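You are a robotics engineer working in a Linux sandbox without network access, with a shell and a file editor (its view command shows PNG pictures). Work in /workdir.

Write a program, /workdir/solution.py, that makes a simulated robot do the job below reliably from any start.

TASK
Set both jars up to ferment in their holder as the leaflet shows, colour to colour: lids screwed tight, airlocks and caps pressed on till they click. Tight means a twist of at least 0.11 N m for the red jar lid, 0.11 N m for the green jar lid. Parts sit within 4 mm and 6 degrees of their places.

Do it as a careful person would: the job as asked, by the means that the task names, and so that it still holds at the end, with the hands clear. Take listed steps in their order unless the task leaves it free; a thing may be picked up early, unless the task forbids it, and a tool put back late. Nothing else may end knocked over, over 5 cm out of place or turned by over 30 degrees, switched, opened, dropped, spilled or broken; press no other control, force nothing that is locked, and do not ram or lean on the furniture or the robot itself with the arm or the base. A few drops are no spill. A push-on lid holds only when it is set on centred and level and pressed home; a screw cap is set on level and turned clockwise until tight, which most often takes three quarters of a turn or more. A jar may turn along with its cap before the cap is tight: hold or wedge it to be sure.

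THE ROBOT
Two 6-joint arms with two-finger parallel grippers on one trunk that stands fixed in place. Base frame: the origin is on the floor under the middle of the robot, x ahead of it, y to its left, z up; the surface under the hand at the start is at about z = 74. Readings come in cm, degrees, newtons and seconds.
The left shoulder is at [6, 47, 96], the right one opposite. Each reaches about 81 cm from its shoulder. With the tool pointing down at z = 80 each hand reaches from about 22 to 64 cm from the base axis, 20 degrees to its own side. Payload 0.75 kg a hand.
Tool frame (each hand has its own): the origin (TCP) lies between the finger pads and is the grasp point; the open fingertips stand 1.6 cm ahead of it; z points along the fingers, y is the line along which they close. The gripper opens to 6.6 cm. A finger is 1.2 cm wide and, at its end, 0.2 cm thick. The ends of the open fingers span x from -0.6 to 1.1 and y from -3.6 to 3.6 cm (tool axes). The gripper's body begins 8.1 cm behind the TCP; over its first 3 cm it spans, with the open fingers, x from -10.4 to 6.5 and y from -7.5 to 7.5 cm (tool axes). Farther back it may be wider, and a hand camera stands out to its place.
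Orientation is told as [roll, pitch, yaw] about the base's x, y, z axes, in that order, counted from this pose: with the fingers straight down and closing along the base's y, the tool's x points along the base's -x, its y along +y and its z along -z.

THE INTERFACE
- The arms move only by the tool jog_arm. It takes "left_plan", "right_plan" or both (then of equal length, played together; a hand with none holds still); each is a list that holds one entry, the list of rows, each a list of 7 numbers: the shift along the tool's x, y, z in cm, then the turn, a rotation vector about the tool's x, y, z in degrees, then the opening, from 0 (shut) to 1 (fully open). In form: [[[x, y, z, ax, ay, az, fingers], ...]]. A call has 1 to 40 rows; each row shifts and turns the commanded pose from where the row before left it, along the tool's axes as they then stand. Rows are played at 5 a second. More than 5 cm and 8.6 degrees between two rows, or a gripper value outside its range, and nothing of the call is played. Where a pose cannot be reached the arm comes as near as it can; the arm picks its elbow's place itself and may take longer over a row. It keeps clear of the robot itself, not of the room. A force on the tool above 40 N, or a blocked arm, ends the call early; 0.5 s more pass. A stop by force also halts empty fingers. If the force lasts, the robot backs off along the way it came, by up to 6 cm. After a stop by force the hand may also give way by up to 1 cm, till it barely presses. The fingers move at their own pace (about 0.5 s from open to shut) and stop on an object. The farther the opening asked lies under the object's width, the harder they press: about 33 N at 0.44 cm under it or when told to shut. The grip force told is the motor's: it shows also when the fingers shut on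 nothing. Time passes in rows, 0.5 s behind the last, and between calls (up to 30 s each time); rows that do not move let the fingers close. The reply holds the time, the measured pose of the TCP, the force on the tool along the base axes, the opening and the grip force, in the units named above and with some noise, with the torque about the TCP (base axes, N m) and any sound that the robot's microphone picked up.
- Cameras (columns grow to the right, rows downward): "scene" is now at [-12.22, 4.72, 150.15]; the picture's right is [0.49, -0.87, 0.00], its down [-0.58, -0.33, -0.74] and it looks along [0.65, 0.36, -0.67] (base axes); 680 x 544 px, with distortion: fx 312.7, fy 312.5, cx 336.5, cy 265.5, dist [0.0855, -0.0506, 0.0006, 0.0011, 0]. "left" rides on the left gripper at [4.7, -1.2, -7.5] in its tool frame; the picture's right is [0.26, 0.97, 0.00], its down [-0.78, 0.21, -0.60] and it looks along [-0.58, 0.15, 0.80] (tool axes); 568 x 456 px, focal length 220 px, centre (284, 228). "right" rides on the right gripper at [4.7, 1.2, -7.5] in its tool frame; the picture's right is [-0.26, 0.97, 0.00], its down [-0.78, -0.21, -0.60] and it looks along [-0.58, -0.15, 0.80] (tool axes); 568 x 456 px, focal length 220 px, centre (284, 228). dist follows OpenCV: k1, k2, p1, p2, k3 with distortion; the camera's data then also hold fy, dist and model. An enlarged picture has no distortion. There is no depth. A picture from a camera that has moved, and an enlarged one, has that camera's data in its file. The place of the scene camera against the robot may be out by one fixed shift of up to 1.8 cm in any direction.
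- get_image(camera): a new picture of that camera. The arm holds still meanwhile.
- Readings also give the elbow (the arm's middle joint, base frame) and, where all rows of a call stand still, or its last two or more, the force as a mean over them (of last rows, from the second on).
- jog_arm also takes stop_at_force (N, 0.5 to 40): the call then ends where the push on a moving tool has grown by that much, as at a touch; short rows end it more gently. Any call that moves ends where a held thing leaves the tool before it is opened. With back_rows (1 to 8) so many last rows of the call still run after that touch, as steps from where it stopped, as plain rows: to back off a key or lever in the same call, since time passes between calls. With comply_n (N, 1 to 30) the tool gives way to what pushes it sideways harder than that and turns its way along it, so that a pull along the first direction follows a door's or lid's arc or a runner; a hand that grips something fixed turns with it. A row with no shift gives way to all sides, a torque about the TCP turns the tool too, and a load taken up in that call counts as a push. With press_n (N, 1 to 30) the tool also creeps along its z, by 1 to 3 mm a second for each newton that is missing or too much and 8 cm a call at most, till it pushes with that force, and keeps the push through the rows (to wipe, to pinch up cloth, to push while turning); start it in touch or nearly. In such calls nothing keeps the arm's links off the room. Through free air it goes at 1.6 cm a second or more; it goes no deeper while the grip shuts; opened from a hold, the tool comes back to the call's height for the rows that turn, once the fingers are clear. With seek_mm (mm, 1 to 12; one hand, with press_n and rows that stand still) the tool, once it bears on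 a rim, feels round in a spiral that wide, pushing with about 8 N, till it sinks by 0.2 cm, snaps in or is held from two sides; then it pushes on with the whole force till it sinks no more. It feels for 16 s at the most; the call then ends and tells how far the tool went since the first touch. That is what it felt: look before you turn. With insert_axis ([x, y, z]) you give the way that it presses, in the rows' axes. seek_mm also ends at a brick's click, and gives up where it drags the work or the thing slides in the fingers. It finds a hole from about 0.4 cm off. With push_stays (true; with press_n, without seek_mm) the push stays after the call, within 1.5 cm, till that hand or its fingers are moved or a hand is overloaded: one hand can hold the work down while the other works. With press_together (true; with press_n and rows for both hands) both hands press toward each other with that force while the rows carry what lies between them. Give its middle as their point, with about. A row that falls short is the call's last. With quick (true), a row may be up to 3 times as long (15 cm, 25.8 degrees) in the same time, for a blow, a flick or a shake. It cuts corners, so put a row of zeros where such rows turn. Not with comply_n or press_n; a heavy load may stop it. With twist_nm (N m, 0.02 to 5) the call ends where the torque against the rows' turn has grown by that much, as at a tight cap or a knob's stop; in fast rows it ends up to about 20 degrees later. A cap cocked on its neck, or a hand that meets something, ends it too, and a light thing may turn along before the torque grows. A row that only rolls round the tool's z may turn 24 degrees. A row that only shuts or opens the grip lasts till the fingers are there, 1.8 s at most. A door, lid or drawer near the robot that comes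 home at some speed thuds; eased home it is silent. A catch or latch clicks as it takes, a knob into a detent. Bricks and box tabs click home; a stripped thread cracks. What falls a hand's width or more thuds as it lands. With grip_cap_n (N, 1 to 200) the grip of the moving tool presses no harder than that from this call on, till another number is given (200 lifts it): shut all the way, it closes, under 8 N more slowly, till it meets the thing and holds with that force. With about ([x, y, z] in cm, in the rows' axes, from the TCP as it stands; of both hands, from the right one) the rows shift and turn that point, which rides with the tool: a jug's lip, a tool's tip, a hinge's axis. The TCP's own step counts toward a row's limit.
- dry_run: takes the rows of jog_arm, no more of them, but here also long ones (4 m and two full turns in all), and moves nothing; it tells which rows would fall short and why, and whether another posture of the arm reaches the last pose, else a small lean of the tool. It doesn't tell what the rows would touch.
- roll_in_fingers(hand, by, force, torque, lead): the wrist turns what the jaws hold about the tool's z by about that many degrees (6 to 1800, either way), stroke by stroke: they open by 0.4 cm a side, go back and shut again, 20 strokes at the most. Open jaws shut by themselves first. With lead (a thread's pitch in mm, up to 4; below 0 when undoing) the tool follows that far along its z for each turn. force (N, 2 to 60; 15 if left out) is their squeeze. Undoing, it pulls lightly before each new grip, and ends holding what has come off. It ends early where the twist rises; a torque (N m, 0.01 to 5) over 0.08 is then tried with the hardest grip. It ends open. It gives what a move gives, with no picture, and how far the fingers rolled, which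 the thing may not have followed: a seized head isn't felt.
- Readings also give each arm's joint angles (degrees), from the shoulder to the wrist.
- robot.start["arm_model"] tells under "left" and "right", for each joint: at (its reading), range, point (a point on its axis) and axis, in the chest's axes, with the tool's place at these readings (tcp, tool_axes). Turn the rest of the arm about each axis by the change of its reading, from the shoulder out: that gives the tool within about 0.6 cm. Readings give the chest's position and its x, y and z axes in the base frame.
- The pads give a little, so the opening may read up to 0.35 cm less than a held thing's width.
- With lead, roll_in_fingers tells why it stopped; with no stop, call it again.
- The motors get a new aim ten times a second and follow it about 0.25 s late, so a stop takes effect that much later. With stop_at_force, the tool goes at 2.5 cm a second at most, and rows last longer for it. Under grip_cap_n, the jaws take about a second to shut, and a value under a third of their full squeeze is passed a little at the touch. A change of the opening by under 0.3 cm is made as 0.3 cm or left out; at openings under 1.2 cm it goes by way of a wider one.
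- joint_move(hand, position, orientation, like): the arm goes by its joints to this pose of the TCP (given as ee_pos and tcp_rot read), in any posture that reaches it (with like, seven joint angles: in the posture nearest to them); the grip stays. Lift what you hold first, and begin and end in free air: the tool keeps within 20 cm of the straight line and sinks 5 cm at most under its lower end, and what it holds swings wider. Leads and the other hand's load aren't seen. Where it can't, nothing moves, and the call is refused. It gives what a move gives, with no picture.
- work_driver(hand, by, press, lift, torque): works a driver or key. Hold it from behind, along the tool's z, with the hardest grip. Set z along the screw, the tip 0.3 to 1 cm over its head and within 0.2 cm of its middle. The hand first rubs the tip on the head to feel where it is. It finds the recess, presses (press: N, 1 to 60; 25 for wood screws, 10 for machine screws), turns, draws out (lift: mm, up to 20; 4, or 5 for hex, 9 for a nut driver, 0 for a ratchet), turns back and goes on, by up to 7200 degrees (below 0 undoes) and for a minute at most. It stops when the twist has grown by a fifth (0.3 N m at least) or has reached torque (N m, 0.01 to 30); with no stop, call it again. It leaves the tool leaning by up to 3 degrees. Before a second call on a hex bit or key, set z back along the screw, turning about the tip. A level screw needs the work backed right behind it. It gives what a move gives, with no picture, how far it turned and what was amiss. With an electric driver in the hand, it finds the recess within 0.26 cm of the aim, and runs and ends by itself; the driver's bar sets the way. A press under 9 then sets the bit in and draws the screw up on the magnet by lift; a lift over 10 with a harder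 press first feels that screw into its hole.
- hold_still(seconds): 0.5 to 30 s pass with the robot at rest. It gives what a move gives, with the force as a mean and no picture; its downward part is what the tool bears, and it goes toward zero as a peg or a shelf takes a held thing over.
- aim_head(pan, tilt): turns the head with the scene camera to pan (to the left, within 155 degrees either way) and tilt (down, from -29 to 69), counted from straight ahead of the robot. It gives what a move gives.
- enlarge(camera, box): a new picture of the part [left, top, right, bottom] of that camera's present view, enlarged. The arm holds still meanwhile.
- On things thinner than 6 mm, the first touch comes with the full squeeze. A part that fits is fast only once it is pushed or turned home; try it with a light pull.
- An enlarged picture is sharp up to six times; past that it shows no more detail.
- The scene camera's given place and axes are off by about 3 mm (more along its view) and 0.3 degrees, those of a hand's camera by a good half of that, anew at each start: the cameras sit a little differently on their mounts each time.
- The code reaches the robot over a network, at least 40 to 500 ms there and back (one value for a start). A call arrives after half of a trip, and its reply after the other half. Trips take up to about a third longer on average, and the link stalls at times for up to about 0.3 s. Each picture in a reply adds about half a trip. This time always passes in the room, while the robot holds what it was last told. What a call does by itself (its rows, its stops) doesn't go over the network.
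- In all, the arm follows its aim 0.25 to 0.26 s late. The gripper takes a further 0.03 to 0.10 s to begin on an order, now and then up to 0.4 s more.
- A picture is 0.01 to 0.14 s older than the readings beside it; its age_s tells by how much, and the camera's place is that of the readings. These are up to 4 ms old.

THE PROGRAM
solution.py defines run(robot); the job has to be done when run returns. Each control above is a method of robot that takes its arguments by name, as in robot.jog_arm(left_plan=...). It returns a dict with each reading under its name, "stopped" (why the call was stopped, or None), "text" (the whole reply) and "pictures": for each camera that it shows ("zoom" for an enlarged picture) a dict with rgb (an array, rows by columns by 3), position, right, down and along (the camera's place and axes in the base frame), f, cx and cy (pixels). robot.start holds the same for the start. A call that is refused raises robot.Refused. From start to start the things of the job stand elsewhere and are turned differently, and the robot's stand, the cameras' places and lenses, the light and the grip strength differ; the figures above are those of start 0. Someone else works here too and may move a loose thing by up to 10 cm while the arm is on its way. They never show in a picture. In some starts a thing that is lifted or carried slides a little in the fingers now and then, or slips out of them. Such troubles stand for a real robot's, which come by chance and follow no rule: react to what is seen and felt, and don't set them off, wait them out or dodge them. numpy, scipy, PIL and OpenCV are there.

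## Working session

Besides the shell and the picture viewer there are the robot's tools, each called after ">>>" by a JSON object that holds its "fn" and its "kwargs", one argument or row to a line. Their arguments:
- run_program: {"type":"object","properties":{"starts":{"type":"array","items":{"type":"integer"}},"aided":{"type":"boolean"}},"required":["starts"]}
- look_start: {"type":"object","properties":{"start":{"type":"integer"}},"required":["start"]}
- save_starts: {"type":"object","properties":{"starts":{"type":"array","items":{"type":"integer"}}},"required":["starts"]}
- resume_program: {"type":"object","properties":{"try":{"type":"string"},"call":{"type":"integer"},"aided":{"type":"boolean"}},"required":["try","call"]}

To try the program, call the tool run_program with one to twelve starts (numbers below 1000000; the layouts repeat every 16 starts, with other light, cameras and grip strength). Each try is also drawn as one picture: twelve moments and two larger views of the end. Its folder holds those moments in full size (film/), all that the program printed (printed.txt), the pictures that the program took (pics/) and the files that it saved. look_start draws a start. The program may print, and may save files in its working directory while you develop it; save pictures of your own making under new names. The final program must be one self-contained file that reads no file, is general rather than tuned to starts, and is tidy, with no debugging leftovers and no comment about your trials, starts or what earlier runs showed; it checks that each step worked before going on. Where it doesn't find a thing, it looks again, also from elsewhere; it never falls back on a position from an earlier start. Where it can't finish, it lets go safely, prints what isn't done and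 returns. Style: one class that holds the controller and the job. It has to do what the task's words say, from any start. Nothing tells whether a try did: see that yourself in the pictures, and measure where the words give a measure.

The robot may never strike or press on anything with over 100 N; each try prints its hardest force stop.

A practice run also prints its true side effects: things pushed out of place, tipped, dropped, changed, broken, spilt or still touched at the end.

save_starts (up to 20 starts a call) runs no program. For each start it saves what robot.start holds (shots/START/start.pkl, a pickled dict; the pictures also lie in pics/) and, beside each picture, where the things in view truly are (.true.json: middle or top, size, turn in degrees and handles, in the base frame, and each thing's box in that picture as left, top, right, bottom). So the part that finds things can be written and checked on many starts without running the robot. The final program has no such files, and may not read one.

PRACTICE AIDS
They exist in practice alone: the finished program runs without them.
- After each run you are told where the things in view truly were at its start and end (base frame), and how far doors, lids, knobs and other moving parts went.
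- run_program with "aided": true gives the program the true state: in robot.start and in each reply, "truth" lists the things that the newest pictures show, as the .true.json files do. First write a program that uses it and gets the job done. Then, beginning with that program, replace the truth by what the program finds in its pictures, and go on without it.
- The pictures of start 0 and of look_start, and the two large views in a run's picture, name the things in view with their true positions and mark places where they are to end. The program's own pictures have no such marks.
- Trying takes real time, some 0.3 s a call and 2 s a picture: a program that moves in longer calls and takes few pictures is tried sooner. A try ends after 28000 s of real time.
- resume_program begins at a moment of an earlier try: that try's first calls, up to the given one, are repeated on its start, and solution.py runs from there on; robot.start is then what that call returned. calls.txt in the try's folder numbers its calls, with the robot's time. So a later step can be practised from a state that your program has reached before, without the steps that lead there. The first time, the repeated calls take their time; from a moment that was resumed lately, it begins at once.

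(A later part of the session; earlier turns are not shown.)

```bash
cd /workdir && cat dev/src/b_vision.py dev/src/c_survey.py
```

```text
# ---------------------------------------------------------------- the things and their looks

# Round things stand on their origin, with z as their axis. profile: (radius, height) of the outside;
# rings: sharp circular edges; paint: (radius, height, colour) samples, None being the thing's own colour.
SHAPES = {
    "jar": Record(profile=[(2.97, 0.27), (2.97, 9.0), (2.555, 10.15), (2.555, 11.47)],
                  rings=[(2.565, 11.47), (2.225, 11.47), (2.975, 0.27)],
                  paint=[(1.5, 7.4, None), (1.3, 6.4, None), (2.4, 11.47, "pale")]),
    "weight": Record(profile=[(2.06, 0.14), (2.06, 1.08), (0.685, 1.08), (0.685, 2.0), (0.805, 2.2), (0.805, 2.67),
                              (0.61, 2.88)],
                     rings=[(2.065, 0.14), (2.065, 1.08), (0.685, 1.16), (0.807, 2.67), (0.61, 2.88)],
                     paint=[(1.7, 0.8, "pale"), (0.4, 2.2, "pale")]),
    "lid": Record(profile=[(2.945, 0), (2.945, 1.6), (2.825, 1.74), (1.1, 1.76), (1.1, 2.89)],
                  rings=[(2.945, 0.035), (2.825, 1.74), (1.095, 1.79), (1.105, 2.88), (0.513, 2.89)],
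                  paint=[(2.5, 0.4, None), (2.4, 1.4, None), (0.7, 2.5, "dark")]),
    "airlock": Record(profile=[(0.38, 0), (0.48, 0.2), (0.48, 1.5), (0.89, 1.5), (1.655, 2.225), (1.64, 2.555),
                               (1.64, 6.84)],
                      rings=[(0.38, 0.0), (0.89, 1.51), (1.655, 2.225), (1.637, 2.555), (1.637, 6.84), (1.36, 6.84)],
                      paint=[(0.2, 0.6, None), (1.2, 2.8, None), (1.2, 4.4, None), (1.2, 6.2, None)]),
    "float": Record(profile=[(0.985, 0), (0.985, 3.17)], rings=[(0.99, 0.085), (0.99, 2.79), (0.973, 3.17)],
                    paint=[(0.4, 1.4, "pale"), (0.6, 3.1, "pale"), (0.3, 3.1, "pale")]),
    "cap": Record(profile=[(1.987, 0.12), (1.987, 1.29)], rings=[(1.99, 0.14), (1.984, 1.29)],
                  paint=[(1.6, 0.4, None), (1.4, 1.2, None)]),
}
# Wooden blocks: half length, half width, height; holes: distance from the middle and radius.
BLOCKS = {"holder": Record(size=(10.5, 5.0, 3.0), pitch=5.5, bore=3.05),
          "rack": Record(size=(6.0, 2.5, 2.0), pitch=3.5, bore=0.55)}
# Rings that show through a jar's glass: the top of the filling and the lower end of the neck.
JAR_INSIDE = [(2.76, 8.14), (2.25, 9.91)]
LEAFLET = Record(lean=27.0, height=26.5, depth=19.5)
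COLOURS = ["red", "green", "beet", "bean", "pale", "dark", "wood"]
FILLING = {"red": "beet", "green": "bean"}
SLOPES = 8


def make_thing(kind, colour, p, R=np.eye(3)):
    return Record(kind=kind, colour=colour, p=np.array(p, float), R=R)


def moved(thing, shift, turn=np.eye(3), pivot=0.0):
    return make_thing(thing.kind, thing.colour, turn @ (thing.p - pivot) + pivot + shift, turn @ thing.R)


def own_colour(kind, colour):
    return None if kind in ("weight", "float") else colour


def name_of(thing):
    return f"{thing.colour} {thing.kind}" if thing.colour else thing.kind


def height(thing):
    return BLOCKS[thing.kind].size[2] if thing.kind in BLOCKS else SHAPES[thing.kind].profile[-1][1]


def radius(thing):
    return max(r for r, _ in SHAPES[thing.kind].profile)


def point_on(thing, level):
    return thing.p + level * thing.R[:, 2]


def middle(thing):
    return point_on(thing, height(thing) / 2)


def is_lying(thing):
    return abs(thing.R[2, 2]) < 0.7


def circle(r, z, count, x=0.0):
    """Points and tangents."""
    angle = (np.arange(count) + 0.5) * 2 * np.pi / count
    c, s = np.cos(angle), np.sin(angle)
    return np.c_[x + r * c, r * s, np.full(count, z)], np.c_[-s, c, np.zeros(count)]


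def segment(a, b, step):
    """Points and tangents."""
    a, b = np.array(a, float), np.array(b, float)
    count = max(2, int(np.linalg.norm(b - a) / step))
    return a + np.outer((np.arange(count) + 0.5) / count, b - a), np.tile(b - a, (count, 1))


def outline(thing, eye):
    """Points and tangents of the edges of a thing that show from eye."""
    eye = thing.R.T @ (eye - thing.p)
    if thing.kind in BLOCKS:
        block = BLOCKS[thing.kind]
        corners = np.array([(-1, -1, 1), (1, -1, 1), (1, 1, 1), (-1, 1, 1)]) * block.size
        parts = [segment(corners[i - 1], corners[i], 0.4) for i in range(4)]
        parts += [circle(block.bore, block.size[2], int(12 + 16 * block.bore), side * block.pitch) for side in (-1, 1)]
        points, tangents = map(np.vstack, zip(*parts))
    else:
        shape = SHAPES[thing.kind]
        parts = [circle(r, z, int(np.clip(32 * r, 16, 64))) for r, z in shape.rings]
        for (r0, z0), (r1, z1) in zip(shape.profile, shape.profile[1:]):
            cosine = (r0 + (r1 - r0) * (eye[2] - z0) / (z1 - z0)) / span(eye) if z1 - z0 > 0.6 else 1.0
            for side in (-1, 1) if abs(cosine) < 0.97 else ():
                out = heading(bearing(eye) + side * np.degrees(np.arccos(cosine)))
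                parts.append(segment(r0 * out + z0 * UP, r1 * out + z1 * UP, 0.2))
        points, tangents = map(np.vstack, zip(*parts))
        rays = points[:, None] + unit(eye - points)[:, None] * np.geomspace(0.1, 8, 16)[:, None]
        radii, levels = np.array(shape.profile).T
        seen = (span(rays) > np.interp(rays[..., 2], levels, radii, left=0, right=0) - 0.02).all(1)
        inside = [circle(r, z, 48) for r, z in JAR_INSIDE if thing.kind == "jar"]
        points, tangents = map(np.vstack, zip((points[seen], tangents[seen]), *inside))
    return points @ thing.R.T + thing.p, tangents @ thing.R.T


def paint(thing):
    """Points of a thing and the colour (index) that a picture should show at each."""
    if thing.kind in BLOCKS:
        block = BLOCKS[thing.kind]
        x, y, z = np.array(block.size) - [0.6, 0.6, 0]
        patches = [(segment((-x, y, z), (x, y, z), 2)[0], "wood"), (segment((0, -y, z), (0, y, z), 1)[0], "wood")]
        for side, colour in ((-1, "red"), (1, "green")):
            if thing.kind == "holder":
                patches.append((segment((2.7 * side, -4, z), (8.3 * side, -4, z), 0.4)[0], colour))
            else:
                patches.append((circle(0.15, z, 6, side * block.pitch)[0], "dark"))
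    else:
        own = FILLING[thing.colour] if thing.kind == "jar" else thing.colour
        patches = [(circle(r, z, int(5 + 5 * r))[0], colour or own) for r, z, colour in SHAPES[thing.kind].paint]
    points = np.vstack([points for points, _ in patches]) @ thing.R.T + thing.p
    return points, np.concatenate([np.full(len(points), COLOURS.index(colour)) for points, colour in patches])


# ---------------------------------------------------------------- pictures

def project(camera, points):
    local = (np.atleast_2d(points) - camera.eye) @ camera.axes.T
    return camera.f * local[:, :2] / np.maximum(local[:, 2:], 0.1) + camera.centre


def back_project(camera, pixels, level):
    rays = np.c_[(np.atleast_2d(pixels) - camera.centre) / camera.f, np.ones(len(pixels))] @ camera.axes
    return camera.eye + rays * (level - camera.eye[2]) / np.minimum(rays[:, 2:], -1e-3)


def pixel_motion(camera, points, pivot):
    """How the points' pixels follow a shift and a turn about pivot (points x 2 x 6)."""
    local = (points - camera.eye) @ camera.axes.T
    depth = np.maximum(local[:, 2, None, None], 0.1)
    shift = camera.f / depth * (camera.axes[:2] - local[:, :2, None] / depth * camera.axes[2])
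    return np.concatenate([shift, np.radians(np.cross((points - pivot)[:, None], shift))], axis=2)


def camera_of(picture):
    return Record(eye=np.array(picture["position"], float), f=float(picture["f"]),
                  axes=np.array([picture["right"], picture["down"], picture["along"]], float),
                  centre=np.array([picture["cx"], picture["cy"]]) - 0.5, size=np.array(picture["rgb"].shape[1::-1]),
                  rgb=picture["rgb"])


def white_balance(rgb):
    """Gains that give the table's wood its usual colour and brightness."""
    hue, saturation, value = cv2.split(cv2.cvtColor(rgb.astype(np.float32), cv2.COLOR_RGB2HSV))
    wood = (hue > 14) & (hue < 45) & (saturation > 0.3) & (value > 50)
    if wood.mean() < 0.05:
        return np.ones(3, np.float32)
    return (np.array([153, 108, 72]) / np.median(rgb[wood], axis=0)).astype(np.float32)


def make_view(camera, rgb, gains):
    """A picture with its cues: one map for each slope of edge and for each colour."""
    view = Record(**{**vars(camera), "rgb": rgb}, blurred={})
    view.image = cv2.GaussianBlur(rgb * gains, (0, 0), 1.0)
    view.light = cv2.GaussianBlur(view.image, (0, 0), 6) + 20
    view.hidden = ~cv2.erode(rgb.any(2).astype(np.uint8), np.ones((5, 5))).astype(bool)
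    dx, dy = (opponent(cv2.Sobel(view.image, -1, *order) / 4 / view.light) for order in ((1, 0), (0, 1)))
    xx, yy, xy = (dx * dx).sum(2), (dy * dy).sum(2), (dx * dy).sum(2)
    slope, strength = np.arctan2(2 * xy, xx - yy), np.minimum(np.sqrt(xx + yy) / 0.12, 1)
    cues = [strength * np.clip(4 * np.cos(slope - np.float32(2 * np.pi * k / SLOPES)) - 2.6, 0, 1) for k in range(SLOPES)]
    hue, saturation, value = cv2.split(cv2.cvtColor(view.image, cv2.COLOR_RGB2HSV))
    hue, lit = (hue + 120) % 360 - 120, value > 15
    cues += [lit & (abs(hue) < 12) & (saturation > 0.45), lit & (abs(hue - 120) < 32) & (saturation > 0.25),
             lit & (abs(hue + 9) < 25) & (saturation > 0.15), lit & (abs(hue - 68) < 24) & (saturation > 0.15),
             (saturation < 0.27) & (value > 85), value < np.maximum(62, 0.5 * view.light.max(2)),
             (abs(hue - 30) < 15) & (saturation > 0.25)]
    view.cues = (np.dstack(cues) * 255).astype(np.uint8)
    return view


def opponent(rgb):
    return rgb @ np.array([[1 / 3, 1.5, 0], [1 / 3, -1.5, 1], [1 / 3, 0, -1]], np.float32)


def colour_map(view, colour):
    return view.cues[..., SLOPES + COLOURS.index(colour)] > 0


def silhouette(view, thing, margin):
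    points = outline(thing, view.eye)[0]
    return hull_mask(view, np.vstack([points, points - height(thing) * UP]) if thing.kind in BLOCKS else points, margin)


def hull_mask(view, points, margin):
    hull = cv2.convexHull(np.clip(project(view, points), -5000, 5000).astype(np.int32))
    mask = cv2.fillConvexPoly(np.zeros(view.hidden.shape, np.uint8), hull, 1)
    return cv2.polylines(mask, [hull], True, 1, 2 * margin + 1) > 0


def hide(view, mask):
    """Takes a region out of the evidence."""
    view.hidden = view.hidden | mask
    view.blurred = {}


def sample(view, blur, pixels, channels):
    """Cues (0 to 1) at the pixels; what is hidden or outside the picture counts as doubtful."""
    if blur not in view.blurred:
        cues = np.pad(np.where(view.hidden[..., None], 90, view.cues), ((1, 1), (1, 1), (0, 0)), constant_values=90)
        view.blurred[blur] = cv2.GaussianBlur(cues, (0, 0), blur)
    column, row = np.moveaxis(np.clip(pixels + 1.5, 0, view.size + 1).astype(int), -1, 0)
    return view.blurred[blur][row, column, channels] / 255


def in_frame(camera, points, margin):
    pixels = project(camera, points)
    inside = ((pixels >= margin) & (pixels < camera.size - margin)).all(1)
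    return inside & ((points - camera.eye) @ camera.axes[2] > 1)


def shows(view, points):
    seen = in_frame(view, points, 4)
    column, row = project(view, points[seen]).astype(int).T
    seen[seen] = ~view.hidden[row, column]
    return seen


def edge_model(view, things, pivot):
    """The things' visible edge points, with their pixels, normals and pixel motions."""
    points, tangents = map(np.vstack, zip(*[outline(thing, view.eye) for thing in things]))
    motion = pixel_motion(view, points, pivot)
    normals = unit(np.einsum("nij,nj->ni", motion[..., :3], tangents))[:, ::-1] * [1, -1]
    return points, project(view, points), normals, motion


def template(view, things, most):
    """Points of the things, the cue that each should meet, and its weight."""
    points, _, normals, _ = edge_model(view, things, things[0].p)
    spots, colours = map(np.concatenate, zip(*[paint(thing) for thing in things]))
    slopes = np.round(np.arctan2(normals[:, 1], normals[:, 0]) * SLOPES / np.pi).astype(int) % SLOPES
    edges = np.flatnonzero(in_frame(view, points, -20))
    edges = edges[::len(edges) // most + 1]
    weights = np.r_[np.full(len(edges), 0.6 / max(len(edges), 1)), np.full(len(spots), 0.4 / len(spots))]
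    return np.vstack([points[edges], spots]), np.r_[slopes[edges], SLOPES + colours], weights


def search(view, things, freedom, pivot, tries, random):
    """The shift and turn about pivot, within about twice its freedom, that lays the things best on the cues."""
    points, channels, weights = template(view, things, 250)
    pixels = project(view, points).astype(np.float32)
    motion = (pixel_motion(view, points, pivot) @ freedom).astype(np.float32)
    best, scatter = np.zeros(6), np.eye(6)
    for count in (tries, tries // 3, tries // 3, tries // 3, tries // 3):
        guesses = np.vstack([best, random.standard_normal((count, 6)) @ np.linalg.cholesky(scatter).T + best])
        flow = (guesses.astype(np.float32) @ motion.reshape(-1, 6).T).reshape(len(guesses), -1, 2)
        wander = np.median(flow.std(0))
        blur = 6 if wander > 20 else 3 if wander > 7 else 1.5
        scores = sample(view, blur, pixels + flow, channels) @ weights - 0.003 * (guesses ** 2).sum(1)
        elite = guesses[np.argsort(-scores)[:16]]
        best = elite[0]
        scatter = (elite - best).T @ (elite - best) / len(elite) + np.eye(6) / 900
    return freedom @ best


def edge_offsets(view, pixels, normals, reach):
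    """Distance along each normal to the likeliest edge nearby, and that edge's strength."""
    steps = np.arange(-2 * reach - 2, 2 * reach + 2.1, 0.5)

    def along(image, aside):
        at = (pixels + aside * normals[:, ::-1] * [1, -1])[:, None] + normals[:, None] * steps[:, None]
        return cv2.remap(image, at.astype(np.float32), None, cv2.INTER_LINEAR, borderMode=cv2.BORDER_REPLICATE)

    colour = sum(along(view.image, aside) for aside in (-1.5, 0, 1.5)) / 3
    strength = np.linalg.norm(opponent((colour[:, 4:] - colour[:, :-4]) / along(view.light, 0)[:, 2:-2]), axis=2)
    before, here, after = strength[:, :-2], strength[:, 1:-1], strength[:, 2:]
    steps = steps[3:-3]
    merit = ((here >= before) & (here > after)) * np.minimum(here, 0.3) * np.exp(-0.5 * (steps / reach) ** 2)
    pick = np.arange(len(pixels)), merit.argmax(1)
    peak = 0.25 * (before - after)[pick] / np.minimum((before - 2 * here + after)[pick], -1e-6)
    return steps[pick[1]] + np.clip(peak, -0.5, 0.5), np.where(merit[pick] > 0, here[pick], 0)


def fit(view, things, spread, pivot, yaw=0.0, tries=(1200, 600, 600)):
    """Fits the things, as one body, to the picture: as they stand, and after a search with each number of tries.

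    spread says how far they may shift along and turn about (at pivot) the base axes turned by yaw. The result
    holds the moved things, that shift and turn, and a quality from 0 to 1: how much of their edges and colours
    the picture confirms.
    """
    freedom, random = np.kron(np.eye(2), rotation(0, 0, yaw)) * np.maximum(spread, 1e-3), np.random.default_rng(0)
    stiffness = np.linalg.inv(freedom @ freedom.T)
    guesses = [np.zeros(6)] + [search(view, things, freedom, pivot, count, random) for count in tries]
    return max((settle(view, things, guess, stiffness, pivot) for guess in guesses), key=lambda result: result.merit)


def settle(view, things, guess, stiffness, pivot):
    """Draws the things from a guessed shift and turn on to the nearest edges."""
    shift, turn = guess[:3], rotation(*guess[3:])
    result = Record(things=things, shift=shift, turn=turn, quality=0.0, merit=-1.0, thing=things[0])
    for reach in (5, 4, 3, 2, 2, 1.5):
        points, pixels, normals, motion = edge_model(view, [moved(t, shift, turn, pivot) for t in things], pivot + shift)
        seen = shows(view, points)
        if seen.sum() < 20:
            return result
        slope = np.einsum("ni,nij->nj", normals[seen], motion[seen])
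        offset, strength = edge_offsets(view, pixels[seen], normals[seen], reach)
        step = np.zeros(6)
        for _ in range(6):
            weight = np.minimum(strength / 0.1, 1) / (1 + (3 * (offset - slope @ step) / reach) ** 2) / 4
            step = np.linalg.solve(slope.T * weight @ slope + stiffness,
                                   slope.T * weight @ offset - stiffness @ np.r_[shift, rotvec(turn)])
        shift, turn = shift + step[:3], rotation(*step[3:]) @ turn
    things = [moved(t, shift, turn, pivot) for t in things]
    spots, colours = map(np.concatenate, zip(*[paint(thing) for thing in things]))
    met = (abs(offset - slope @ step) < 1.3) & (strength > 0.03)
    painted = sample(view, 1.5, project(view, spots), SLOPES + colours)[shows(view, spots)]
    quality = 0.6 * met.sum() / (len(met) + 0.15 * (~seen).sum()) + 0.4 * painted.sum() / (len(painted) + 1)
    change = np.r_[shift, rotvec(turn)]
    return Record(things=things, shift=shift, turn=turn, quality=quality, thing=things[0],
                  merit=quality - 0.004 * change @ stiffness @ change)


# ---------------------------------------------------------------- the map of the table

TABLE_AREA = (17.0, 90.0, -36.0, 72.0)
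TABLE_MIDDLE = np.array([50.0, 15.0, TABLE])


def mosaic(tiles):
    """Joins pictures from one place into a view that looks straight down, a millimetre to the pixel."""
    near, far, right, left = TABLE_AREA
    eye, size = tiles[0].eye, np.array([10 * (left - right), 10 * (far - near)], int)
    camera = Record(eye=eye, axes=np.array([[0.0, -1, 0], [-1, 0, 0], [0, 0, -1]]), f=10 * (eye[2] - TABLE),
                    centre=10 * np.array([left - eye[1], far - eye[0]]), size=size)
    ground = back_project(camera, np.indices(size[::-1]).reshape(2, -1).T[:, ::-1], TABLE)
    total, weights = 0.0, 1e-6
    for tile in tiles:
        pixels = np.clip(project(tile, ground), -9, 9999).reshape(size[1], size[0], 2).astype(np.float32)
        weight = np.clip(np.minimum(pixels, tile.size - 1 - pixels).min(2, keepdims=True), 0, 40) ** 2
        total = total + cv2.remap(tile.rgb, pixels, None, cv2.INTER_LINEAR) * weight
        weights = weights + weight
    rgb = np.round(total / weights).astype(np.uint8)
    return make_view(camera, rgb, white_balance(rgb))


def resting(kind, colour, place, yaw=None):
    """A thing on the table at this place: upright, or lying with its axis along yaw."""
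    thing = make_thing(kind, colour, [place[0], place[1], TABLE])
    if yaw is None:
        return thing
    thing.R = rotation(0, 0, yaw) @ rotation(0, 90, 0)
    thing.p += radius(thing) * UP - height(thing) / 2 * thing.R[:, 2]
    return thing


def spot(view, kind, colour, centre=TABLE_MIDDLE):
    """Looks all over a mosaic for a thing resting on the table; returns the fit that it confirms best."""
    yaws, turns = np.arange(0, 360, 6), kind in BLOCKS or kind == "airlock"
    if kind in BLOCKS:
        marks = [("red", (-5.5, -4, 3)), ("green", (5.5, -4, 3))] if kind == "holder" else [("dark", (-3.5, 0, 2))]
        forms = [(make_thing(kind, None, centre, rotation(0, 0, yaw)), tint, rotation(0, 0, yaw) @ at)
                 for tint, at in marks for yaw in yaws]
    elif kind == "airlock":
        forms = [(resting(kind, colour, centre, yaw), colour, 1.6 * UP) for yaw in yaws[::2]]
    else:
        marks = {"jar": [(0, 0, 7)], "float": [(0, 0, 3.1)]}.get(kind, [(-1.6, 0, 1.3), (1.6, 0, 1.3)])
        tint = FILLING[colour] if kind == "jar" else colour or "pale"
        forms = [(resting(kind, colour, centre), tint, np.array(at)) for at in marks]
    seeds = {tint: 4 * np.argwhere((colour_map(view, tint) & ~view.hidden)[::4, ::4])[:, ::-1] for _, tint, _ in forms}
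    guesses = []
    for thing, tint, at in forms:
        shifts = back_project(view, seeds[tint][::len(seeds[tint]) * len(forms) // 120000 + 1], TABLE + at[2]) - at - centre
        points, channels, weights = template(view, [thing], 70)
        flow = (shifts @ pixel_motion(view, points, centre)[..., :3].reshape(-1, 3).T).reshape(len(shifts), len(points), 2)
        cues = sample(view, 3 if turns else 1.5, (project(view, points) + flow).astype(np.float32), channels) * weights
        scores = cues[:, channels < SLOPES].sum(1) * (0.1 + cues[:, channels >= SLOPES].sum(1))
        guesses += [(scores[i], thing, shifts[i]) for i in np.argsort(-scores)[:600 // len(forms)]]
    shortlist = []
    for _, thing, shift in sorted(guesses, key=lambda guess: -guess[0]):
        guess = moved(thing, shift)
        if len(shortlist) < 7 and all(span(guess.p - t.p) > 1.5 or abs(guess.R - t.R).max() > 0.4 for t in shortlist):
            shortlist.append(guess)
    spread = np.array([0.5, 0.5, 0, 0, 0, 5 * turns])
    return max([fit(view, [guess], spread, middle(guess), tries=[1200]) for guess in shortlist] + [Record(quality=0.0)],
               key=lambda result: result.quality)


def spot_from_hand(view, world, kind, colour):
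    """Looks for a part that is not on the map in a picture from a hand camera."""
    flat = mosaic([view])
    for thing in world.things:
        hide(flat, silhouette(flat, thing, 2))
    result = spot(flat, kind, colour, back_project(view, [view.centre], TABLE)[0])
    if result.quality < 0.45 or room_to(world, middle(result.thing)[None]) < 0.8:
        return Record(quality=0.0)
    return fit(view, result.things, np.array([0.4, 0.4, 0.1, 0, 0, 4 * is_lying(result.thing)]), middle(result.thing))


def find_leaflets(view):
    """The leaning sheets, as the two ends of their foot lines, and the part of the picture that they cover."""
    pale = cv2.morphologyEx(colour_map(view, "pale").astype(np.uint8), cv2.MORPH_CLOSE, np.ones((7, 7)))
    pale = cv2.morphologyEx(pale, cv2.MORPH_OPEN, np.ones((3, 3)))
    pale[:40] = 0
    leaflets, covered = [], np.zeros(pale.shape, np.uint8)
    for contour in cv2.findContours(pale, cv2.RETR_EXTERNAL, cv2.CHAIN_APPROX_NONE)[0]:
        if cv2.contourArea(contour) < 6000 or contour[:, 0, 1].min() > 100:
            continue
        column, row = contour[::2, 0].T
        rim = back_project(view, contour[::2, 0], TABLE)
        ahead = (np.roll(rim, -4, 0) - np.roll(rim, 4, 0))[:, 1] < -1.2
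        ahead &= view.cues[row, column, :SLOPES].max(1) > 240
        if ahead.sum() < 20:
            continue
        votes = []
        for yaw in np.arange(-25, 25, 0.5):
            depth = rim[ahead] @ heading(yaw)
            agree = (abs(depth[:, None] - depth) < 0.2).sum(1)
            votes.append((agree.max(), yaw, depth[agree.argmax()]))
        _, yaw, depth = max(votes)
        on_foot = rim[abs(rim @ heading(yaw) - depth) < 0.4] @ heading(yaw + 90)
        ends = np.array([depth * heading(yaw) + side * heading(yaw + 90) + TABLE * UP
                         for side in (on_foot.min(), on_foot.max())])
        leaflets.append(Record(foot=ends.mean(0), R=rotation(0, 0, yaw), half=np.ptp(on_foot) / 2))
        top = ends + LEAFLET.height * (UP + np.tan(np.radians(LEAFLET.lean)) * heading(yaw))
        cv2.fillConvexPoly(covered, cv2.convexHull(project(view, np.vstack([ends, top])).astype(np.int32)), 1)
    return leaflets, cv2.dilate(covered, np.ones((5, 5))) > 0


def find_clutter(view, things):
    """Columns (x, y, top) of whatever else stands among or beyond the things: not wood, and not accounted for."""
    odd = ~colour_map(view, "wood") | colour_map(view, "bean") | (view.image.max(2) < 35)
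    odd = cv2.morphologyEx((odd & ~view.hidden).astype(np.uint8), cv2.MORPH_OPEN, np.ones((5, 5)))
    odd = np.pad(cv2.dilate(odd, np.ones((9, 9))), 1)
    near, right, _ = np.min([thing.p for thing in things], axis=0)
    cells = np.array([(x, y, TABLE) for x in np.arange(max(near, 26), 80) for y in np.arange(right, TABLE_AREA[3])])
    top, solid = np.zeros(len(cells)), True
    for level in np.arange(0.0, 5.6, 0.5):
        column, row = np.clip(project(view, cells + level * UP) + 1.5, 0, view.size + 1).astype(int).T
        solid = solid & (odd[row, column] > 0)
        top[solid] = level
    return (cells + np.outer(top, UP))[top > 0.9]


def find_holder(view, earlier, stacked):
    """The holder; as jars in it may hide its labels, it is looked for together with them, first where it was."""
    def fit_filled(holder, reach, tries):
        body = [holder] + [stack[0] for stack in stacked(holder).values() if stack]
        return fit(view, body, np.array([reach, reach, 0, 0, 0, 3 * reach]), middle(holder), tries=tries)

    results = [fit_filled(earlier.holder, 0.5, [1200])] if earlier else []
    if not results or results[0].quality < 0.6:
        spotted = spot(view, "holder", None)
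        results += [fit_filled(spotted.thing, 0.5, [1200])] if spotted.quality else []
        results += [fit_filled(earlier.holder, 5, [9000] * 4)] if earlier else []
    results = [result for result in results if result.quality > 0.45]
    if not results:
        raise RuntimeError("the holder is not to be seen")
    return max(results, key=lambda result: result.quality).thing


def read_table(view, wanted, earlier, stacked):
    """Finds the holder, the wanted (kind, colour) things, the leaflets and other clutter in the head's mosaic.

    earlier is the last such map, if any; stacked gives, for a holder, the parts that stand in it.
    """
    sag = earlier.sag if earlier else 0.0
    view.eye = view.eye - sag * UP
    hide(view, find_leaflets(view)[1])
    holder = find_holder(view, earlier, stacked)
    if not earlier:
        level = fit(view, [holder], [2, 2, 1.5, 0, 0, 3], middle(holder), tries=()).shift
        sag, holder, view.eye = level[2], moved(holder, level * [1, 1, 0]), view.eye - level[2] * UP
    table = Record(holder=holder, things=[], sag=sag, leaflets=earlier.leaflets if earlier else find_leaflets(view)[0])
    for thing in sum(stacked(holder).values(), []):
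        hide(view, silhouette(view, thing, 3))
    order = ["jar", "lid", "airlock", "weight", "cap", "float", "rack"]
    for kind, colour in sorted(wanted + [("rack", None)], key=lambda entry: order.index(entry[0])):
        result = spot(view, kind, colour)
        if result.quality > 0.6:
            table.things.append(result.thing)
            hide(view, silhouette(view, result.thing, 2))
    hide(view, silhouette(view, holder, 2))
    table.clutter = find_clutter(view, table.things + [holder])
    table.ground = earlier.ground if earlier else [middle(thing) for thing in table.things + [holder]]
    return table
```

```bash
cd /workdir && cat dev/src/d_plan.py dev/src/e_calib.py
```

```text
# ---------------------------------------------------------------- grasps, clearance and routes

# level: where the pads take the part; floor: how low the fingertips may reach on it; width: the opening then;
# slack, release: how much wider the fingers open to take it and to let go of it; base: the kind of thing whose
# mouth takes it; gap: how far above that mouth its foot is lined up; play: how far aside it still goes in; and how
# far below the mouth its foot is when the hand has lowered it (reach) and in the end (seated).
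PARTS = {
    "jar": Record(level=7.0, floor=0.0, width=5.83, slack=0.8, release=0.8,
                  base="holder", gap=2.3, play=0.2, reach=2.2, seated=2.2),
    "weight": Record(level=2.35, floor=1.5, width=1.35, slack=2.2, release=0.8,
                     base="jar", gap=2.2, play=0.17, reach=2.85, seated=3.27),
    "lid": Record(level=0.9, floor=0.1, width=5.64, slack=1.0, release=1.0,
                  base="jar", gap=2.8, play=0.11, reach=0.66, seated=1.27),
    "airlock": Record(level=3.6, floor=0.0, width=3.07, slack=1.3, release=1.5,
                      base="lid", gap=1.5, play=0.1, reach=1.0, seated=1.52),
    "float": Record(level=2.7, floor=2.1, width=1.8, slack=1.6, release=1.0,
                    base="airlock", gap=1.8, play=0.2, reach=1.55, seated=4.05),
    "cap": Record(level=0.7, floor=0.1, width=3.87, slack=1.5, release=1.5,
                  base="airlock", gap=2.0, play=0.1, reach=0.65, seated=0.8),
}
FULL_OPENING = 6.6
MOST_HEAVE = 11.15
PLATE = Record(front=17.0, top=83.3)
PARKED = {"left": np.array([28.0, 52.0, 110.0]), "right": np.array([28.0, -48.0, 110.0])}


def weight_of(held):
    return 3.3 if held and held.kind == "jar" else 0.0


def box_points(low, high):
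    grid = np.stack(np.meshgrid(*[np.linspace(a, b, int((b - a) / 2.4) + 2) for a, b in zip(low, high)]), -1)
    grid = grid.reshape(-1, 3)
    return grid[((grid == low) | (grid == high)).any(1)]


# In the tool's frame: the finger rail, the motor, the bracket opposite the hand camera, and the hand camera.
HAND_BODY = np.vstack([box_points((-3, -7.5, -11), (2.5, 7.5, -8.1)), box_points((-3, -3.5, -23), (3, 3.5, -13)),
                       box_points((-10.4, -2.3, -13), (-4.5, 2.3, -8.1)), box_points((4, -2.3, -9.5), (6.5, 2.3, -7))])


def finger_points(opening, side):
    back = np.array([0, 0.8, 1.6, 2.6, 3.6, 4.6, 5.6, 7.0, 8.5])
    half, thick = np.minimum(0.6 + 0.23 * back, 2.0), np.minimum(0.2 + 0.5 * back, 3.2)
    return np.vstack([np.c_[0.25 + edge * half, side * (opening / 2 + outer * thick), 1.6 - back]
                      for edge in (-1, 1) for outer in (0, 1)])


def pose_of(arm, q):
    """Where the tool truly is at these joint readings."""
    p, R, _ = forward(arm.name, q + arm.errors[:6])
    return p + arm.errors[6:9], R


def joints_for(arm, p, R):
    return inverse(arm.name, p - arm.errors[6:9], R) - arm.errors[:6]


def hand_camera(arm, q):
    p, R = pose_of(arm, q)
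    return Record(eye=p + R @ (arm.lens.eye + arm.errors[9:12]), axes=arm.lens.axes @ (R @ rotation(*arm.errors[12:])).T,
                  f=arm.lens.f, centre=arm.lens.centre, size=arm.lens.size)


def make_hold(thing, tilt, level=None, overlap=1.0, slack=None):
    """A way to hold a thing: the fingers' angle to its axis, their opening, and the thing in the tool's frame."""
    part, R = PARTS[thing.kind], tool_axes(0, tilt).T
    level = level or part.level
    if not is_lying(thing):
        depth = level - part.floor - 0.7 * np.sin(np.radians(tilt))
        overlap = np.clip(depth / np.cos(np.radians(tilt)), 0.2, overlap)
    return Record(tilt=tilt, opening=min(part.width + (slack or part.slack), FULL_OPENING), pad=np.array([0.25, 0, 1.6 - overlap]),
                  held=make_thing(thing.kind, thing.colour, [0.25, 0, 1.6 - overlap] - level * R[:, 2], R))


def grasp_pose(hold, thing, turn):
    """The tool pose that has the held thing where thing is; turn is the tool's angle round that thing's axis."""
    if is_lying(thing):
        R = tool_axes(bearing(thing.R[:, 2]) + 180 * (hold.tilt < 0), hold.tilt - 90 * np.sign(hold.tilt))
        R = rotation(*thing.R[:, 2] * turn) @ R
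    else:
        R = tool_axes(turn, hold.tilt)
    R = swing(R @ hold.held.R[:, 2], thing.R[:, 2]) @ R
    return thing.p - R @ hold.held.p, R


def aim_at(grasp, thing):
    p, R = grasp_pose(grasp.hold, thing, grasp.turn)
    return p + grasp.aside * R[:, 1], R


def mouth_of(base, colour):
    if base.kind == "holder":
        return point_on(base, height(base)) + BLOCKS["holder"].pitch * base.R[:, 0] * (1 if colour == "green" else -1)
    return point_on(base, height(base))


def mouth_level(kind):
    """The height of the mouth that takes this kind of part."""
    base = Record(kind=PARTS[kind].base)
    return height(base) + (TABLE if base.kind == "holder" else mouth_level(base.kind) - PARTS[base.kind].seated)


def stack_up_to(holder, colour, last):
    """The parts of a colour, up to the given kind, as they are to stand in the holder."""
    things = {"holder": holder}
    for kind in list(PARTS)[:list(PARTS).index(last) + 1]:
        things[kind] = make_thing(kind, colour, mouth_of(things[PARTS[kind].base], colour) - PARTS[kind].seated * UP)
    return list(things.values())[1:]


def with_things(world, things):
    return Record(**{**vars(world), "things": things})


def stand_off(kind, R):
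    """The way from a grasp back to where the hand camera has the thing well in view."""
    return (7.5 if kind == "jar" else 5.5) * R @ unit(unit(R[2] * [1, 0, 1]) - [-0.53, 0, 0.85])


def distance(gaps):
    """Distance to a convex body from the distances to its faces."""
    return np.min(np.linalg.norm(np.maximum(gaps, 0), axis=0) + np.minimum(np.max(gaps, axis=0), 0), initial=20.0)


def room_to(world, points, ignore=()):
    """How far the points keep from everything that stands on the table."""
    rooms = [20.0]
    for thing in world.things:
        if not any(thing is other for other in ignore):
            local, half = (points - middle(thing)) @ thing.R, height(thing) / 2
            sides = (abs(local[:, :2]) - BLOCKS[thing.kind].size[:2]).T if thing.kind in BLOCKS else [span(local) - radius(thing)]
            rooms.append(distance([*sides, abs(local[:, 2]) - half]))
    for leaflet in world.leaflets:
        x, y, z = ((points - leaflet.foot) @ leaflet.R).T
        face = z * np.sin(np.radians(LEAFLET.lean)) - x * np.cos(np.radians(LEAFLET.lean))
        rooms.append(distance([face, abs(y) - leaflet.half, z - LEAFLET.height, x - LEAFLET.depth]))
    low = points[points[:, 2] < TABLE + 8]
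    if len(low):
        near = world.clutter[(world.clutter > low.min(0) - [3, 3, 99]).all(1) & (world.clutter < low.max(0) + [3, 3, 99]).all(1)]
        offsets = low[:, None] - near
        rooms.append(distance([span(offsets) - 0.4, offsets[..., 2]]))
    return min(rooms)


def clearance(arm, world, q, opening, touching=(), held=None):
    """Room to spare around the hand at these joints; its fingers and load may touch the listed things."""
    p, R = pose_of(arm, q)
    read_p, read_R, _ = forward(arm.name, q)
    body = HAND_BODY @ R.T + p
    tips = np.vstack([finger_points(opening, -1), finger_points(opening, 1)])
    if held:
        tips = np.vstack([tips] + [circle(radius(held), z, 10)[0] @ held.R.T + held.p for z in (0, height(held))])
    x, _, z = np.vstack([body - arm.errors[6:9], HAND_BODY @ read_R.T + read_p]).T
    tips = tips @ R.T + p
    return min(room_to(world, tips, touching) - 0.25, room_to(world, body) - 0.7, 0.6 + 8 * (tips[:, 2].min() - TABLE),
               body[:, 2].min() - TABLE - 0.7, distance([x - PLATE.front, z - PLATE.top]) - 0.8,
               span(body - SHOULDER[arm.name]).min() - 10, *[np.linalg.norm(q - balk) / 4 - 1.5 for balk in arm.balks])


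def strain(arm, world, hold, pose, shifts, touching):
    """How awkward a pose and its neighbours are, from tight room and joints near their ends; inf if unusable."""
    path = [joints_for(arm, pose[0] + shift, pose[1]) for shift in shifts]
    margin = min(map(joint_margin, path))
    if margin < 0 or np.ptp(path, axis=0).max() > 45:
        return np.inf
    room = min(clearance(arm, world, q, hold.opening, touching) for q in path)
    if room < -0.4:
        return np.inf
    wrist = (path[0][3] / 110) ** 2 + (path[0][5] / 160) ** 2
    return 3 * max(0, 1 - room) ** 2 + 30 * max(0, -room) + 2 * max(0, 1 - margin / 14) ** 2 + wrist


def plan_grasp(arm, world, thing, hold):
    """The easiest way to take a thing from the table, or to set it there, in this hold.

    A lying thing rolls to the middle as the fingers shut, so they may come down a little aside.
    """
    if is_lying(thing):
        choices = sorted(((turn / 20) ** 2 + 8 * aside ** 2, turn, aside)
                         for turn in (0, -14, 14, -28, 28, -38, 38) for aside in (0, -0.3, 0.3, -0.6, 0.6))
    else:
        choices = [(0.0, bearing(thing.p - SHOULDER[arm.name]) + offset, 0.0) for offset in range(-140, 141, 14)]
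    best = Record(cost=np.inf, hold=hold)
    for cost, turn, aside in choices:
        if cost < best.cost:
            p, R = grasp_pose(hold, thing, turn)
            cost += strain(arm, world, hold, (p + aside * R[:, 1], R), [0, stand_off(thing.kind, R), 3 * UP], [thing])
            best = cheapest([best, Record(cost=cost, arm=arm, hold=hold, turn=turn, aside=aside)])
    return best


def cheapest(options):
    return min(options, key=lambda option: option.cost, default=Record(cost=np.inf))


def plan_seating(arm, world, hold, mouth, touching):
    """The easiest turn at which to bring a part into its mouth; for a lid, with the arc to screw it through.

    A nearly straight arm can hardly steer the part, and its shoulder can hardly lift a jar.
    """
    kind, offsets = hold.held.kind, np.arange(-70, 71, 10)
    sink = PARTS[kind].reach if kind == "float" else PARTS[kind].seated
    turns = bearing(mouth - SHOULDER[arm.name]) + offsets
    poses = [grasp_pose(hold, make_thing(kind, None, mouth), turn) for turn in turns]
    costs = [strain(arm, world, hold, pose, [0, PARTS[kind].gap * UP, -sink * UP], touching) for pose in poses]
    for k, pose in enumerate(poses):
        q = joints_for(arm, *pose)
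        heave = loads(arm.name, q, weight_of(hold.held))[0] / MOST_HEAVE
        costs[k] += (offsets[k] / 50) ** 2 + (max(70 - q[2], 0) / 15) ** 2 + (18 * max(heave - 0.95, 0)) ** 2
    best = int(np.argmin(costs))
    plan = Record(cost=costs[best], hold=hold, turn=turns[best])
    if kind == "lid" and plan.cost < np.inf:
        usable = [strain(arm, world, hold, pose, [0, -sink * UP], touching) < 5 for pose in poses] + [False]
        first = last = best
        while usable[first - 1] and first > best - 5:
            first -= 1
        while usable[last + 1] and last < best + 5:
            last += 1
        plan.arc = turns[last], turns[first]
        plan.cost += 20 / (last - first) if last - first >= 3 else np.inf
    return plan


def plan_seatings(arm, world, part, mouth, stack, tried=()):
    """Seatings at the tilts that let the hand camera see both the part and its mouth, the easiest first."""
    tilts = {50: 1.5, 55: 0.3, 60: 0.0, 65: 0.3, 70: 1.5, 75: 4.0} if part.kind == "airlock" else {
        15: 3.0, 20: 0.7, 25: 0.0, 30: 0.2, 35: 0.8, 40: 1.8, 45: 4.0}
    plans = [plan_seating(arm, world, make_hold(part, tilt), mouth, stack + [part]) for tilt in tilts]
    for plan in plans:
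        plan.cost += tilts[plan.hold.tilt] + 2 * tried.count(plan.hold.tilt)
    return sorted([plan for plan in plans if plan.cost < np.inf], key=lambda plan: plan.cost)


def plan_direct(arm, world, part, seatings):
    """The best pair of a grasp and one of the seatings that goes with it."""
    grasps = [plan_grasp(arm, world, part, seating.hold) for seating in seatings]
    return cheapest([Record(cost=grasp.cost + seating.cost, grasp=grasp, seating=seating)
                     for grasp, seating in zip(grasps, seatings)])


def ferry_grasps(arms, world, part):
    """The easiest few ways for either arm to take a part that only has to be set down again."""
    if is_lying(part):
        holds = [make_hold(part, side * tilt, level, 0.45, 1.0)
                 for side in (1, -1) for tilt in (42, 55, 70, 90, 110, 125, 138) for level in (4.0, 5.8)]
    else:
        holds = [make_hold(part, tilt) for tilt in (0, 12, 25, 35, 42, 48)]
    grasps = [plan_grasp(arm, world, part, hold) for arm in arms.values() for hold in holds]
    for grasp in grasps:
        grasp.cost += ((abs(grasp.hold.tilt) - 90 * is_lying(part)) / 35) ** 2
    return sorted([grasp for grasp in grasps if grasp.cost < np.inf], key=lambda grasp: grasp.cost)[:4]


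def free_places(world, part):
    """Ways to lay the part down among the other things, the roomiest and handiest first."""
    ground = cv2.convexHull(np.array([p[:2] for p in world.ground], np.float32))
    places = []
    for place in np.array([(x, y, TABLE) for x in range(28, 62, 3) for y in range(-12, 46, 3)], float):
        room = room_to(world, place + np.outer([0.5, 4], UP), [part]) - max(radius(part), height(part) / 2 * is_lying(part))
        inside = cv2.pointPolygonTest(ground, tuple(place[:2]), True)
        if room > 1.2 and inside > 0.5:
            places.append((abs(span(place - SHOULDER["left"]) - 47) / 6 - min(room, 4.5) - min(inside, 4) / 2, tuple(place)))
    yaws = range(0, 360, 30) if part.kind == "airlock" else [None]
    return [[resting(part.kind, part.colour, place, yaw) for yaw in yaws] for _, place in sorted(places)]


def plan_release(arm, world):
    """A way to set down what the arm holds, and the spot for it."""
    hold, options = Record(**{**vars(arm.hold), "held": arm.held}), []
    for spots in free_places(world, arm.held):
        options += [(plan_grasp(arm, world, spot, hold), spot) for spot in spots]
        if sum(release.cost < 6 for release, _ in options) > 3:
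            break
    if all(release.cost == np.inf for release, _ in options):
        raise RuntimeError(f"there is no room for the {name_of(arm.held)}")
    return min(options, key=lambda option: option[0].cost)


def plan_ferry(arm, world, part, grasps, seatings):
    """Plans to move a part, by one of the grasps, to a place from which this arm can seat it."""
    rest = with_things(world, [thing for thing in world.things if thing is not part])
    best, tried = Record(cost=np.inf), 0
    for spots in free_places(world, part) if grasps else []:
        if min(span(spots[0].p - SHOULDER[grasp.arm.name]) for grasp in grasps) > 68:
            continue
        for spot in spots:
            onward = plan_direct(arm, rest, spot, seatings[:2]).cost
            for grasp in grasps:
                if onward + grasp.cost < best.cost:
                    release = plan_grasp(grasp.arm, rest, spot, grasp.hold)
                    best = cheapest([best, Record(cost=onward + grasp.cost + release.cost, grasp=grasp, release=release, spot=spot)])
        tried += best.cost < np.inf
        if tried >= 6:
            break
    return best


def raised(arm, q, level):
    """Joints that have the tool as at q but up at level, drawn in as far as the arm's reach asks."""
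    p, R = pose_of(arm, q)
    if p[2] >= level:
        return q
    inward = -heading(q[0])
    for pull in np.arange(0, 25, 1.0):
        high = joints_for(arm, np.r_[p[:2], level] + pull * inward, R)
        if high[2] > JOINT_LOW[2]:
            break
    if high[4] < JOINT_LOW[4] or abs(high - q)[[3, 5]].max() > 70:
        high = q - [0, np.degrees((level - p[2]) / span(p - SHOULDER[arm.name])), 0, 0, 0, 0]
    return high


def between(a, b, count):
    return [a + (b - a) * share for share in np.arange(1, count + 1) / count]


def plan_route(arm, world, start, goal, touching, room, floor):
    """The lowest way up, across (above floor) and down, as joint angles, that keeps the hand and its load clear."""
    lowest, options = min(pose_of(arm, q)[0][2] for q in (start, goal)), []
    for level in np.arange(np.clip(lowest, floor, 113), 114, 3):
        up, down = raised(arm, start, level), raised(arm, goal, level)
        across = [up, down]
        if arm.held and arm.held.kind == "jar":
            for _ in range(2):
                for k in range(len(across) - 1, 0, -1):
                    p, R = pose_of(arm, (across[k - 1] + across[k]) / 2)
                    level_q = joints_for(arm, p, swing(R @ arm.held.R[:, 2], UP) @ R)
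                    if joint_margin(level_q) > 0 and abs(level_q - across[k]).max() < abs(up - down).max() + 10:
                        across.insert(k, level_q)
        legs = [(start, up, 0.0)] + [(a, b, room) for a, b in zip(across, across[1:])] + [(down, goal, 0.0)]
        spare = min(clearance(arm, world, q, arm.opening, () if wanted else touching, arm.held) - wanted
                    for a, b, wanted in legs for q in between(a, b, int(abs(b - a).max() / 4) + 2)[:-1])
        options.append((min(spare, 0.0) - level / 200, [start, *across, goal]))
        if spare >= 0:
            break
    return max(options, key=lambda option: option[0])[1]


# ---------------------------------------------------------------- the arms' own errors

# N m for each degree that a joint is held off its command.
STIFFNESS = np.radians([43, 265, 227, 10.4, 37, 10.4])
# How far off the joints' zeros, the arm's stand, and the hand camera's place and aim are likely to be.
ERROR_SIZES = np.array([1, 1, 1, 3, 3, 3] + [1.0] * 3 + [0.18] * 3 + [0.2] * 3)


def lag(arm, q, way):
    """How far friction leaves the joints from their command when they last went this way (0: at rest)."""
    bare, (shoulder, elbow) = loads(arm.name, q, 0.0)[0], loads(arm.name, q, weight_of(arm.held))
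    rising = np.array([-0.12, 0.07 * bare - 0.22, -0.08, -0.24, -0.17, -0.2]) + arm.bias[0]
    falling = np.array([0.12, 0.26 * shoulder + 0.64, 0.3 * elbow - 0.15, 0.12, 0.28, 0.2]) + arm.bias[1]
    return (rising + falling) / 2 + way * (rising - falling) / 2


def yielding(arm, q, push):
    """How far the command has to lie beyond q for the tool to push down with this force."""
    return -push * np.degrees(forward(arm.name, q)[2][2]) / 100 / STIFFNESS


def step_to(arm, q):
    """The shift and turn, in the tool's axes, from the arm's command to these joints."""
    (p0, R0), (p1, R1, _) = arm.command, forward(arm.name, q)
    return np.r_[(p1 - p0) @ R0, rotvec(R0.T @ R1)]


def viewpoints(arm, world, centres, count):
    """Joint angles, as unlike each other as may be, from which the hand camera sees many of the centres."""
    poses = []
    for centre in centres:
        for tilt, offset in ((5, 0), (10, -50), (10, 50), (28, -35), (28, 35), (42, 0), (42, -25), (42, 25)):
            R = tool_axes(bearing(centre - SHOULDER[arm.name]) + offset, tilt)
            q = joints_for(arm, centre * [1, 1, 0] + TABLE * UP - R @ [3, 0, 18 / np.cos(np.radians(tilt))], R)
            if joint_margin(q) > 6 and q[2] < 135 and abs(q[3]) < 100 and clearance(arm, world, q, FULL_OPENING) > 4:
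                camera = hand_camera(arm, q)
                local = (centres - camera.eye) @ R
                seen = in_frame(camera, centres, 30) & (local[:, 0] > -0.45 * local[:, 2]) & (local[:, 2] < 40)
                poses.append((seen.sum(), q))
    poses = [q for seen, q in sorted(poses, key=lambda pose: -pose[0])[:len(poses) * 2 // 3]]
    chosen = poses[:1]
    while len(chosen) < min(count, len(poses)):
        chosen.append(max(poses, key=lambda q: min(np.linalg.norm((q - c) * [2, 2, 2, 1, 1, 1]) for c in chosen)))
    return chosen[:1] + sorted(chosen[1:], key=lambda q: q[5])


def solve_errors(arm):
    """The errors of the arm that explain best where its camera has seen points of the map."""
    def misfit(scaled):
        trial = Record(**{**vars(arm), "errors": scaled * ERROR_SIZES})
        return np.concatenate([(project(hand_camera(trial, q), points) - pixels).ravel() / np.sqrt(len(points))
                               for q, points, pixels in arm.sightings] + [scaled / 2])

    return least_squares(misfit, arm.errors / ERROR_SIZES, loss="soft_l1", max_nfev=12).x * ERROR_SIZES


def frame_round(camera, points):
    """The box of the picture, in its own proportions, that holds the points."""
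    pixels = np.clip(project(camera, points), 0, camera.size)
    size = camera.size * np.clip((np.ptp(pixels, axis=0) / camera.size).max(), 1 / 6, 1)
    corner = np.clip((pixels.min(0) + pixels.max(0) - size) / 2, 0, camera.size - size)
    return [int(round(value)) for value in (*corner, *(corner + size))]


def surroundings(thing, margin):
    return np.vstack([circle(radius(thing) + margin, z, 12)[0] for z in (-margin, height(thing) + margin)]) @ thing.R.T + thing.p
```

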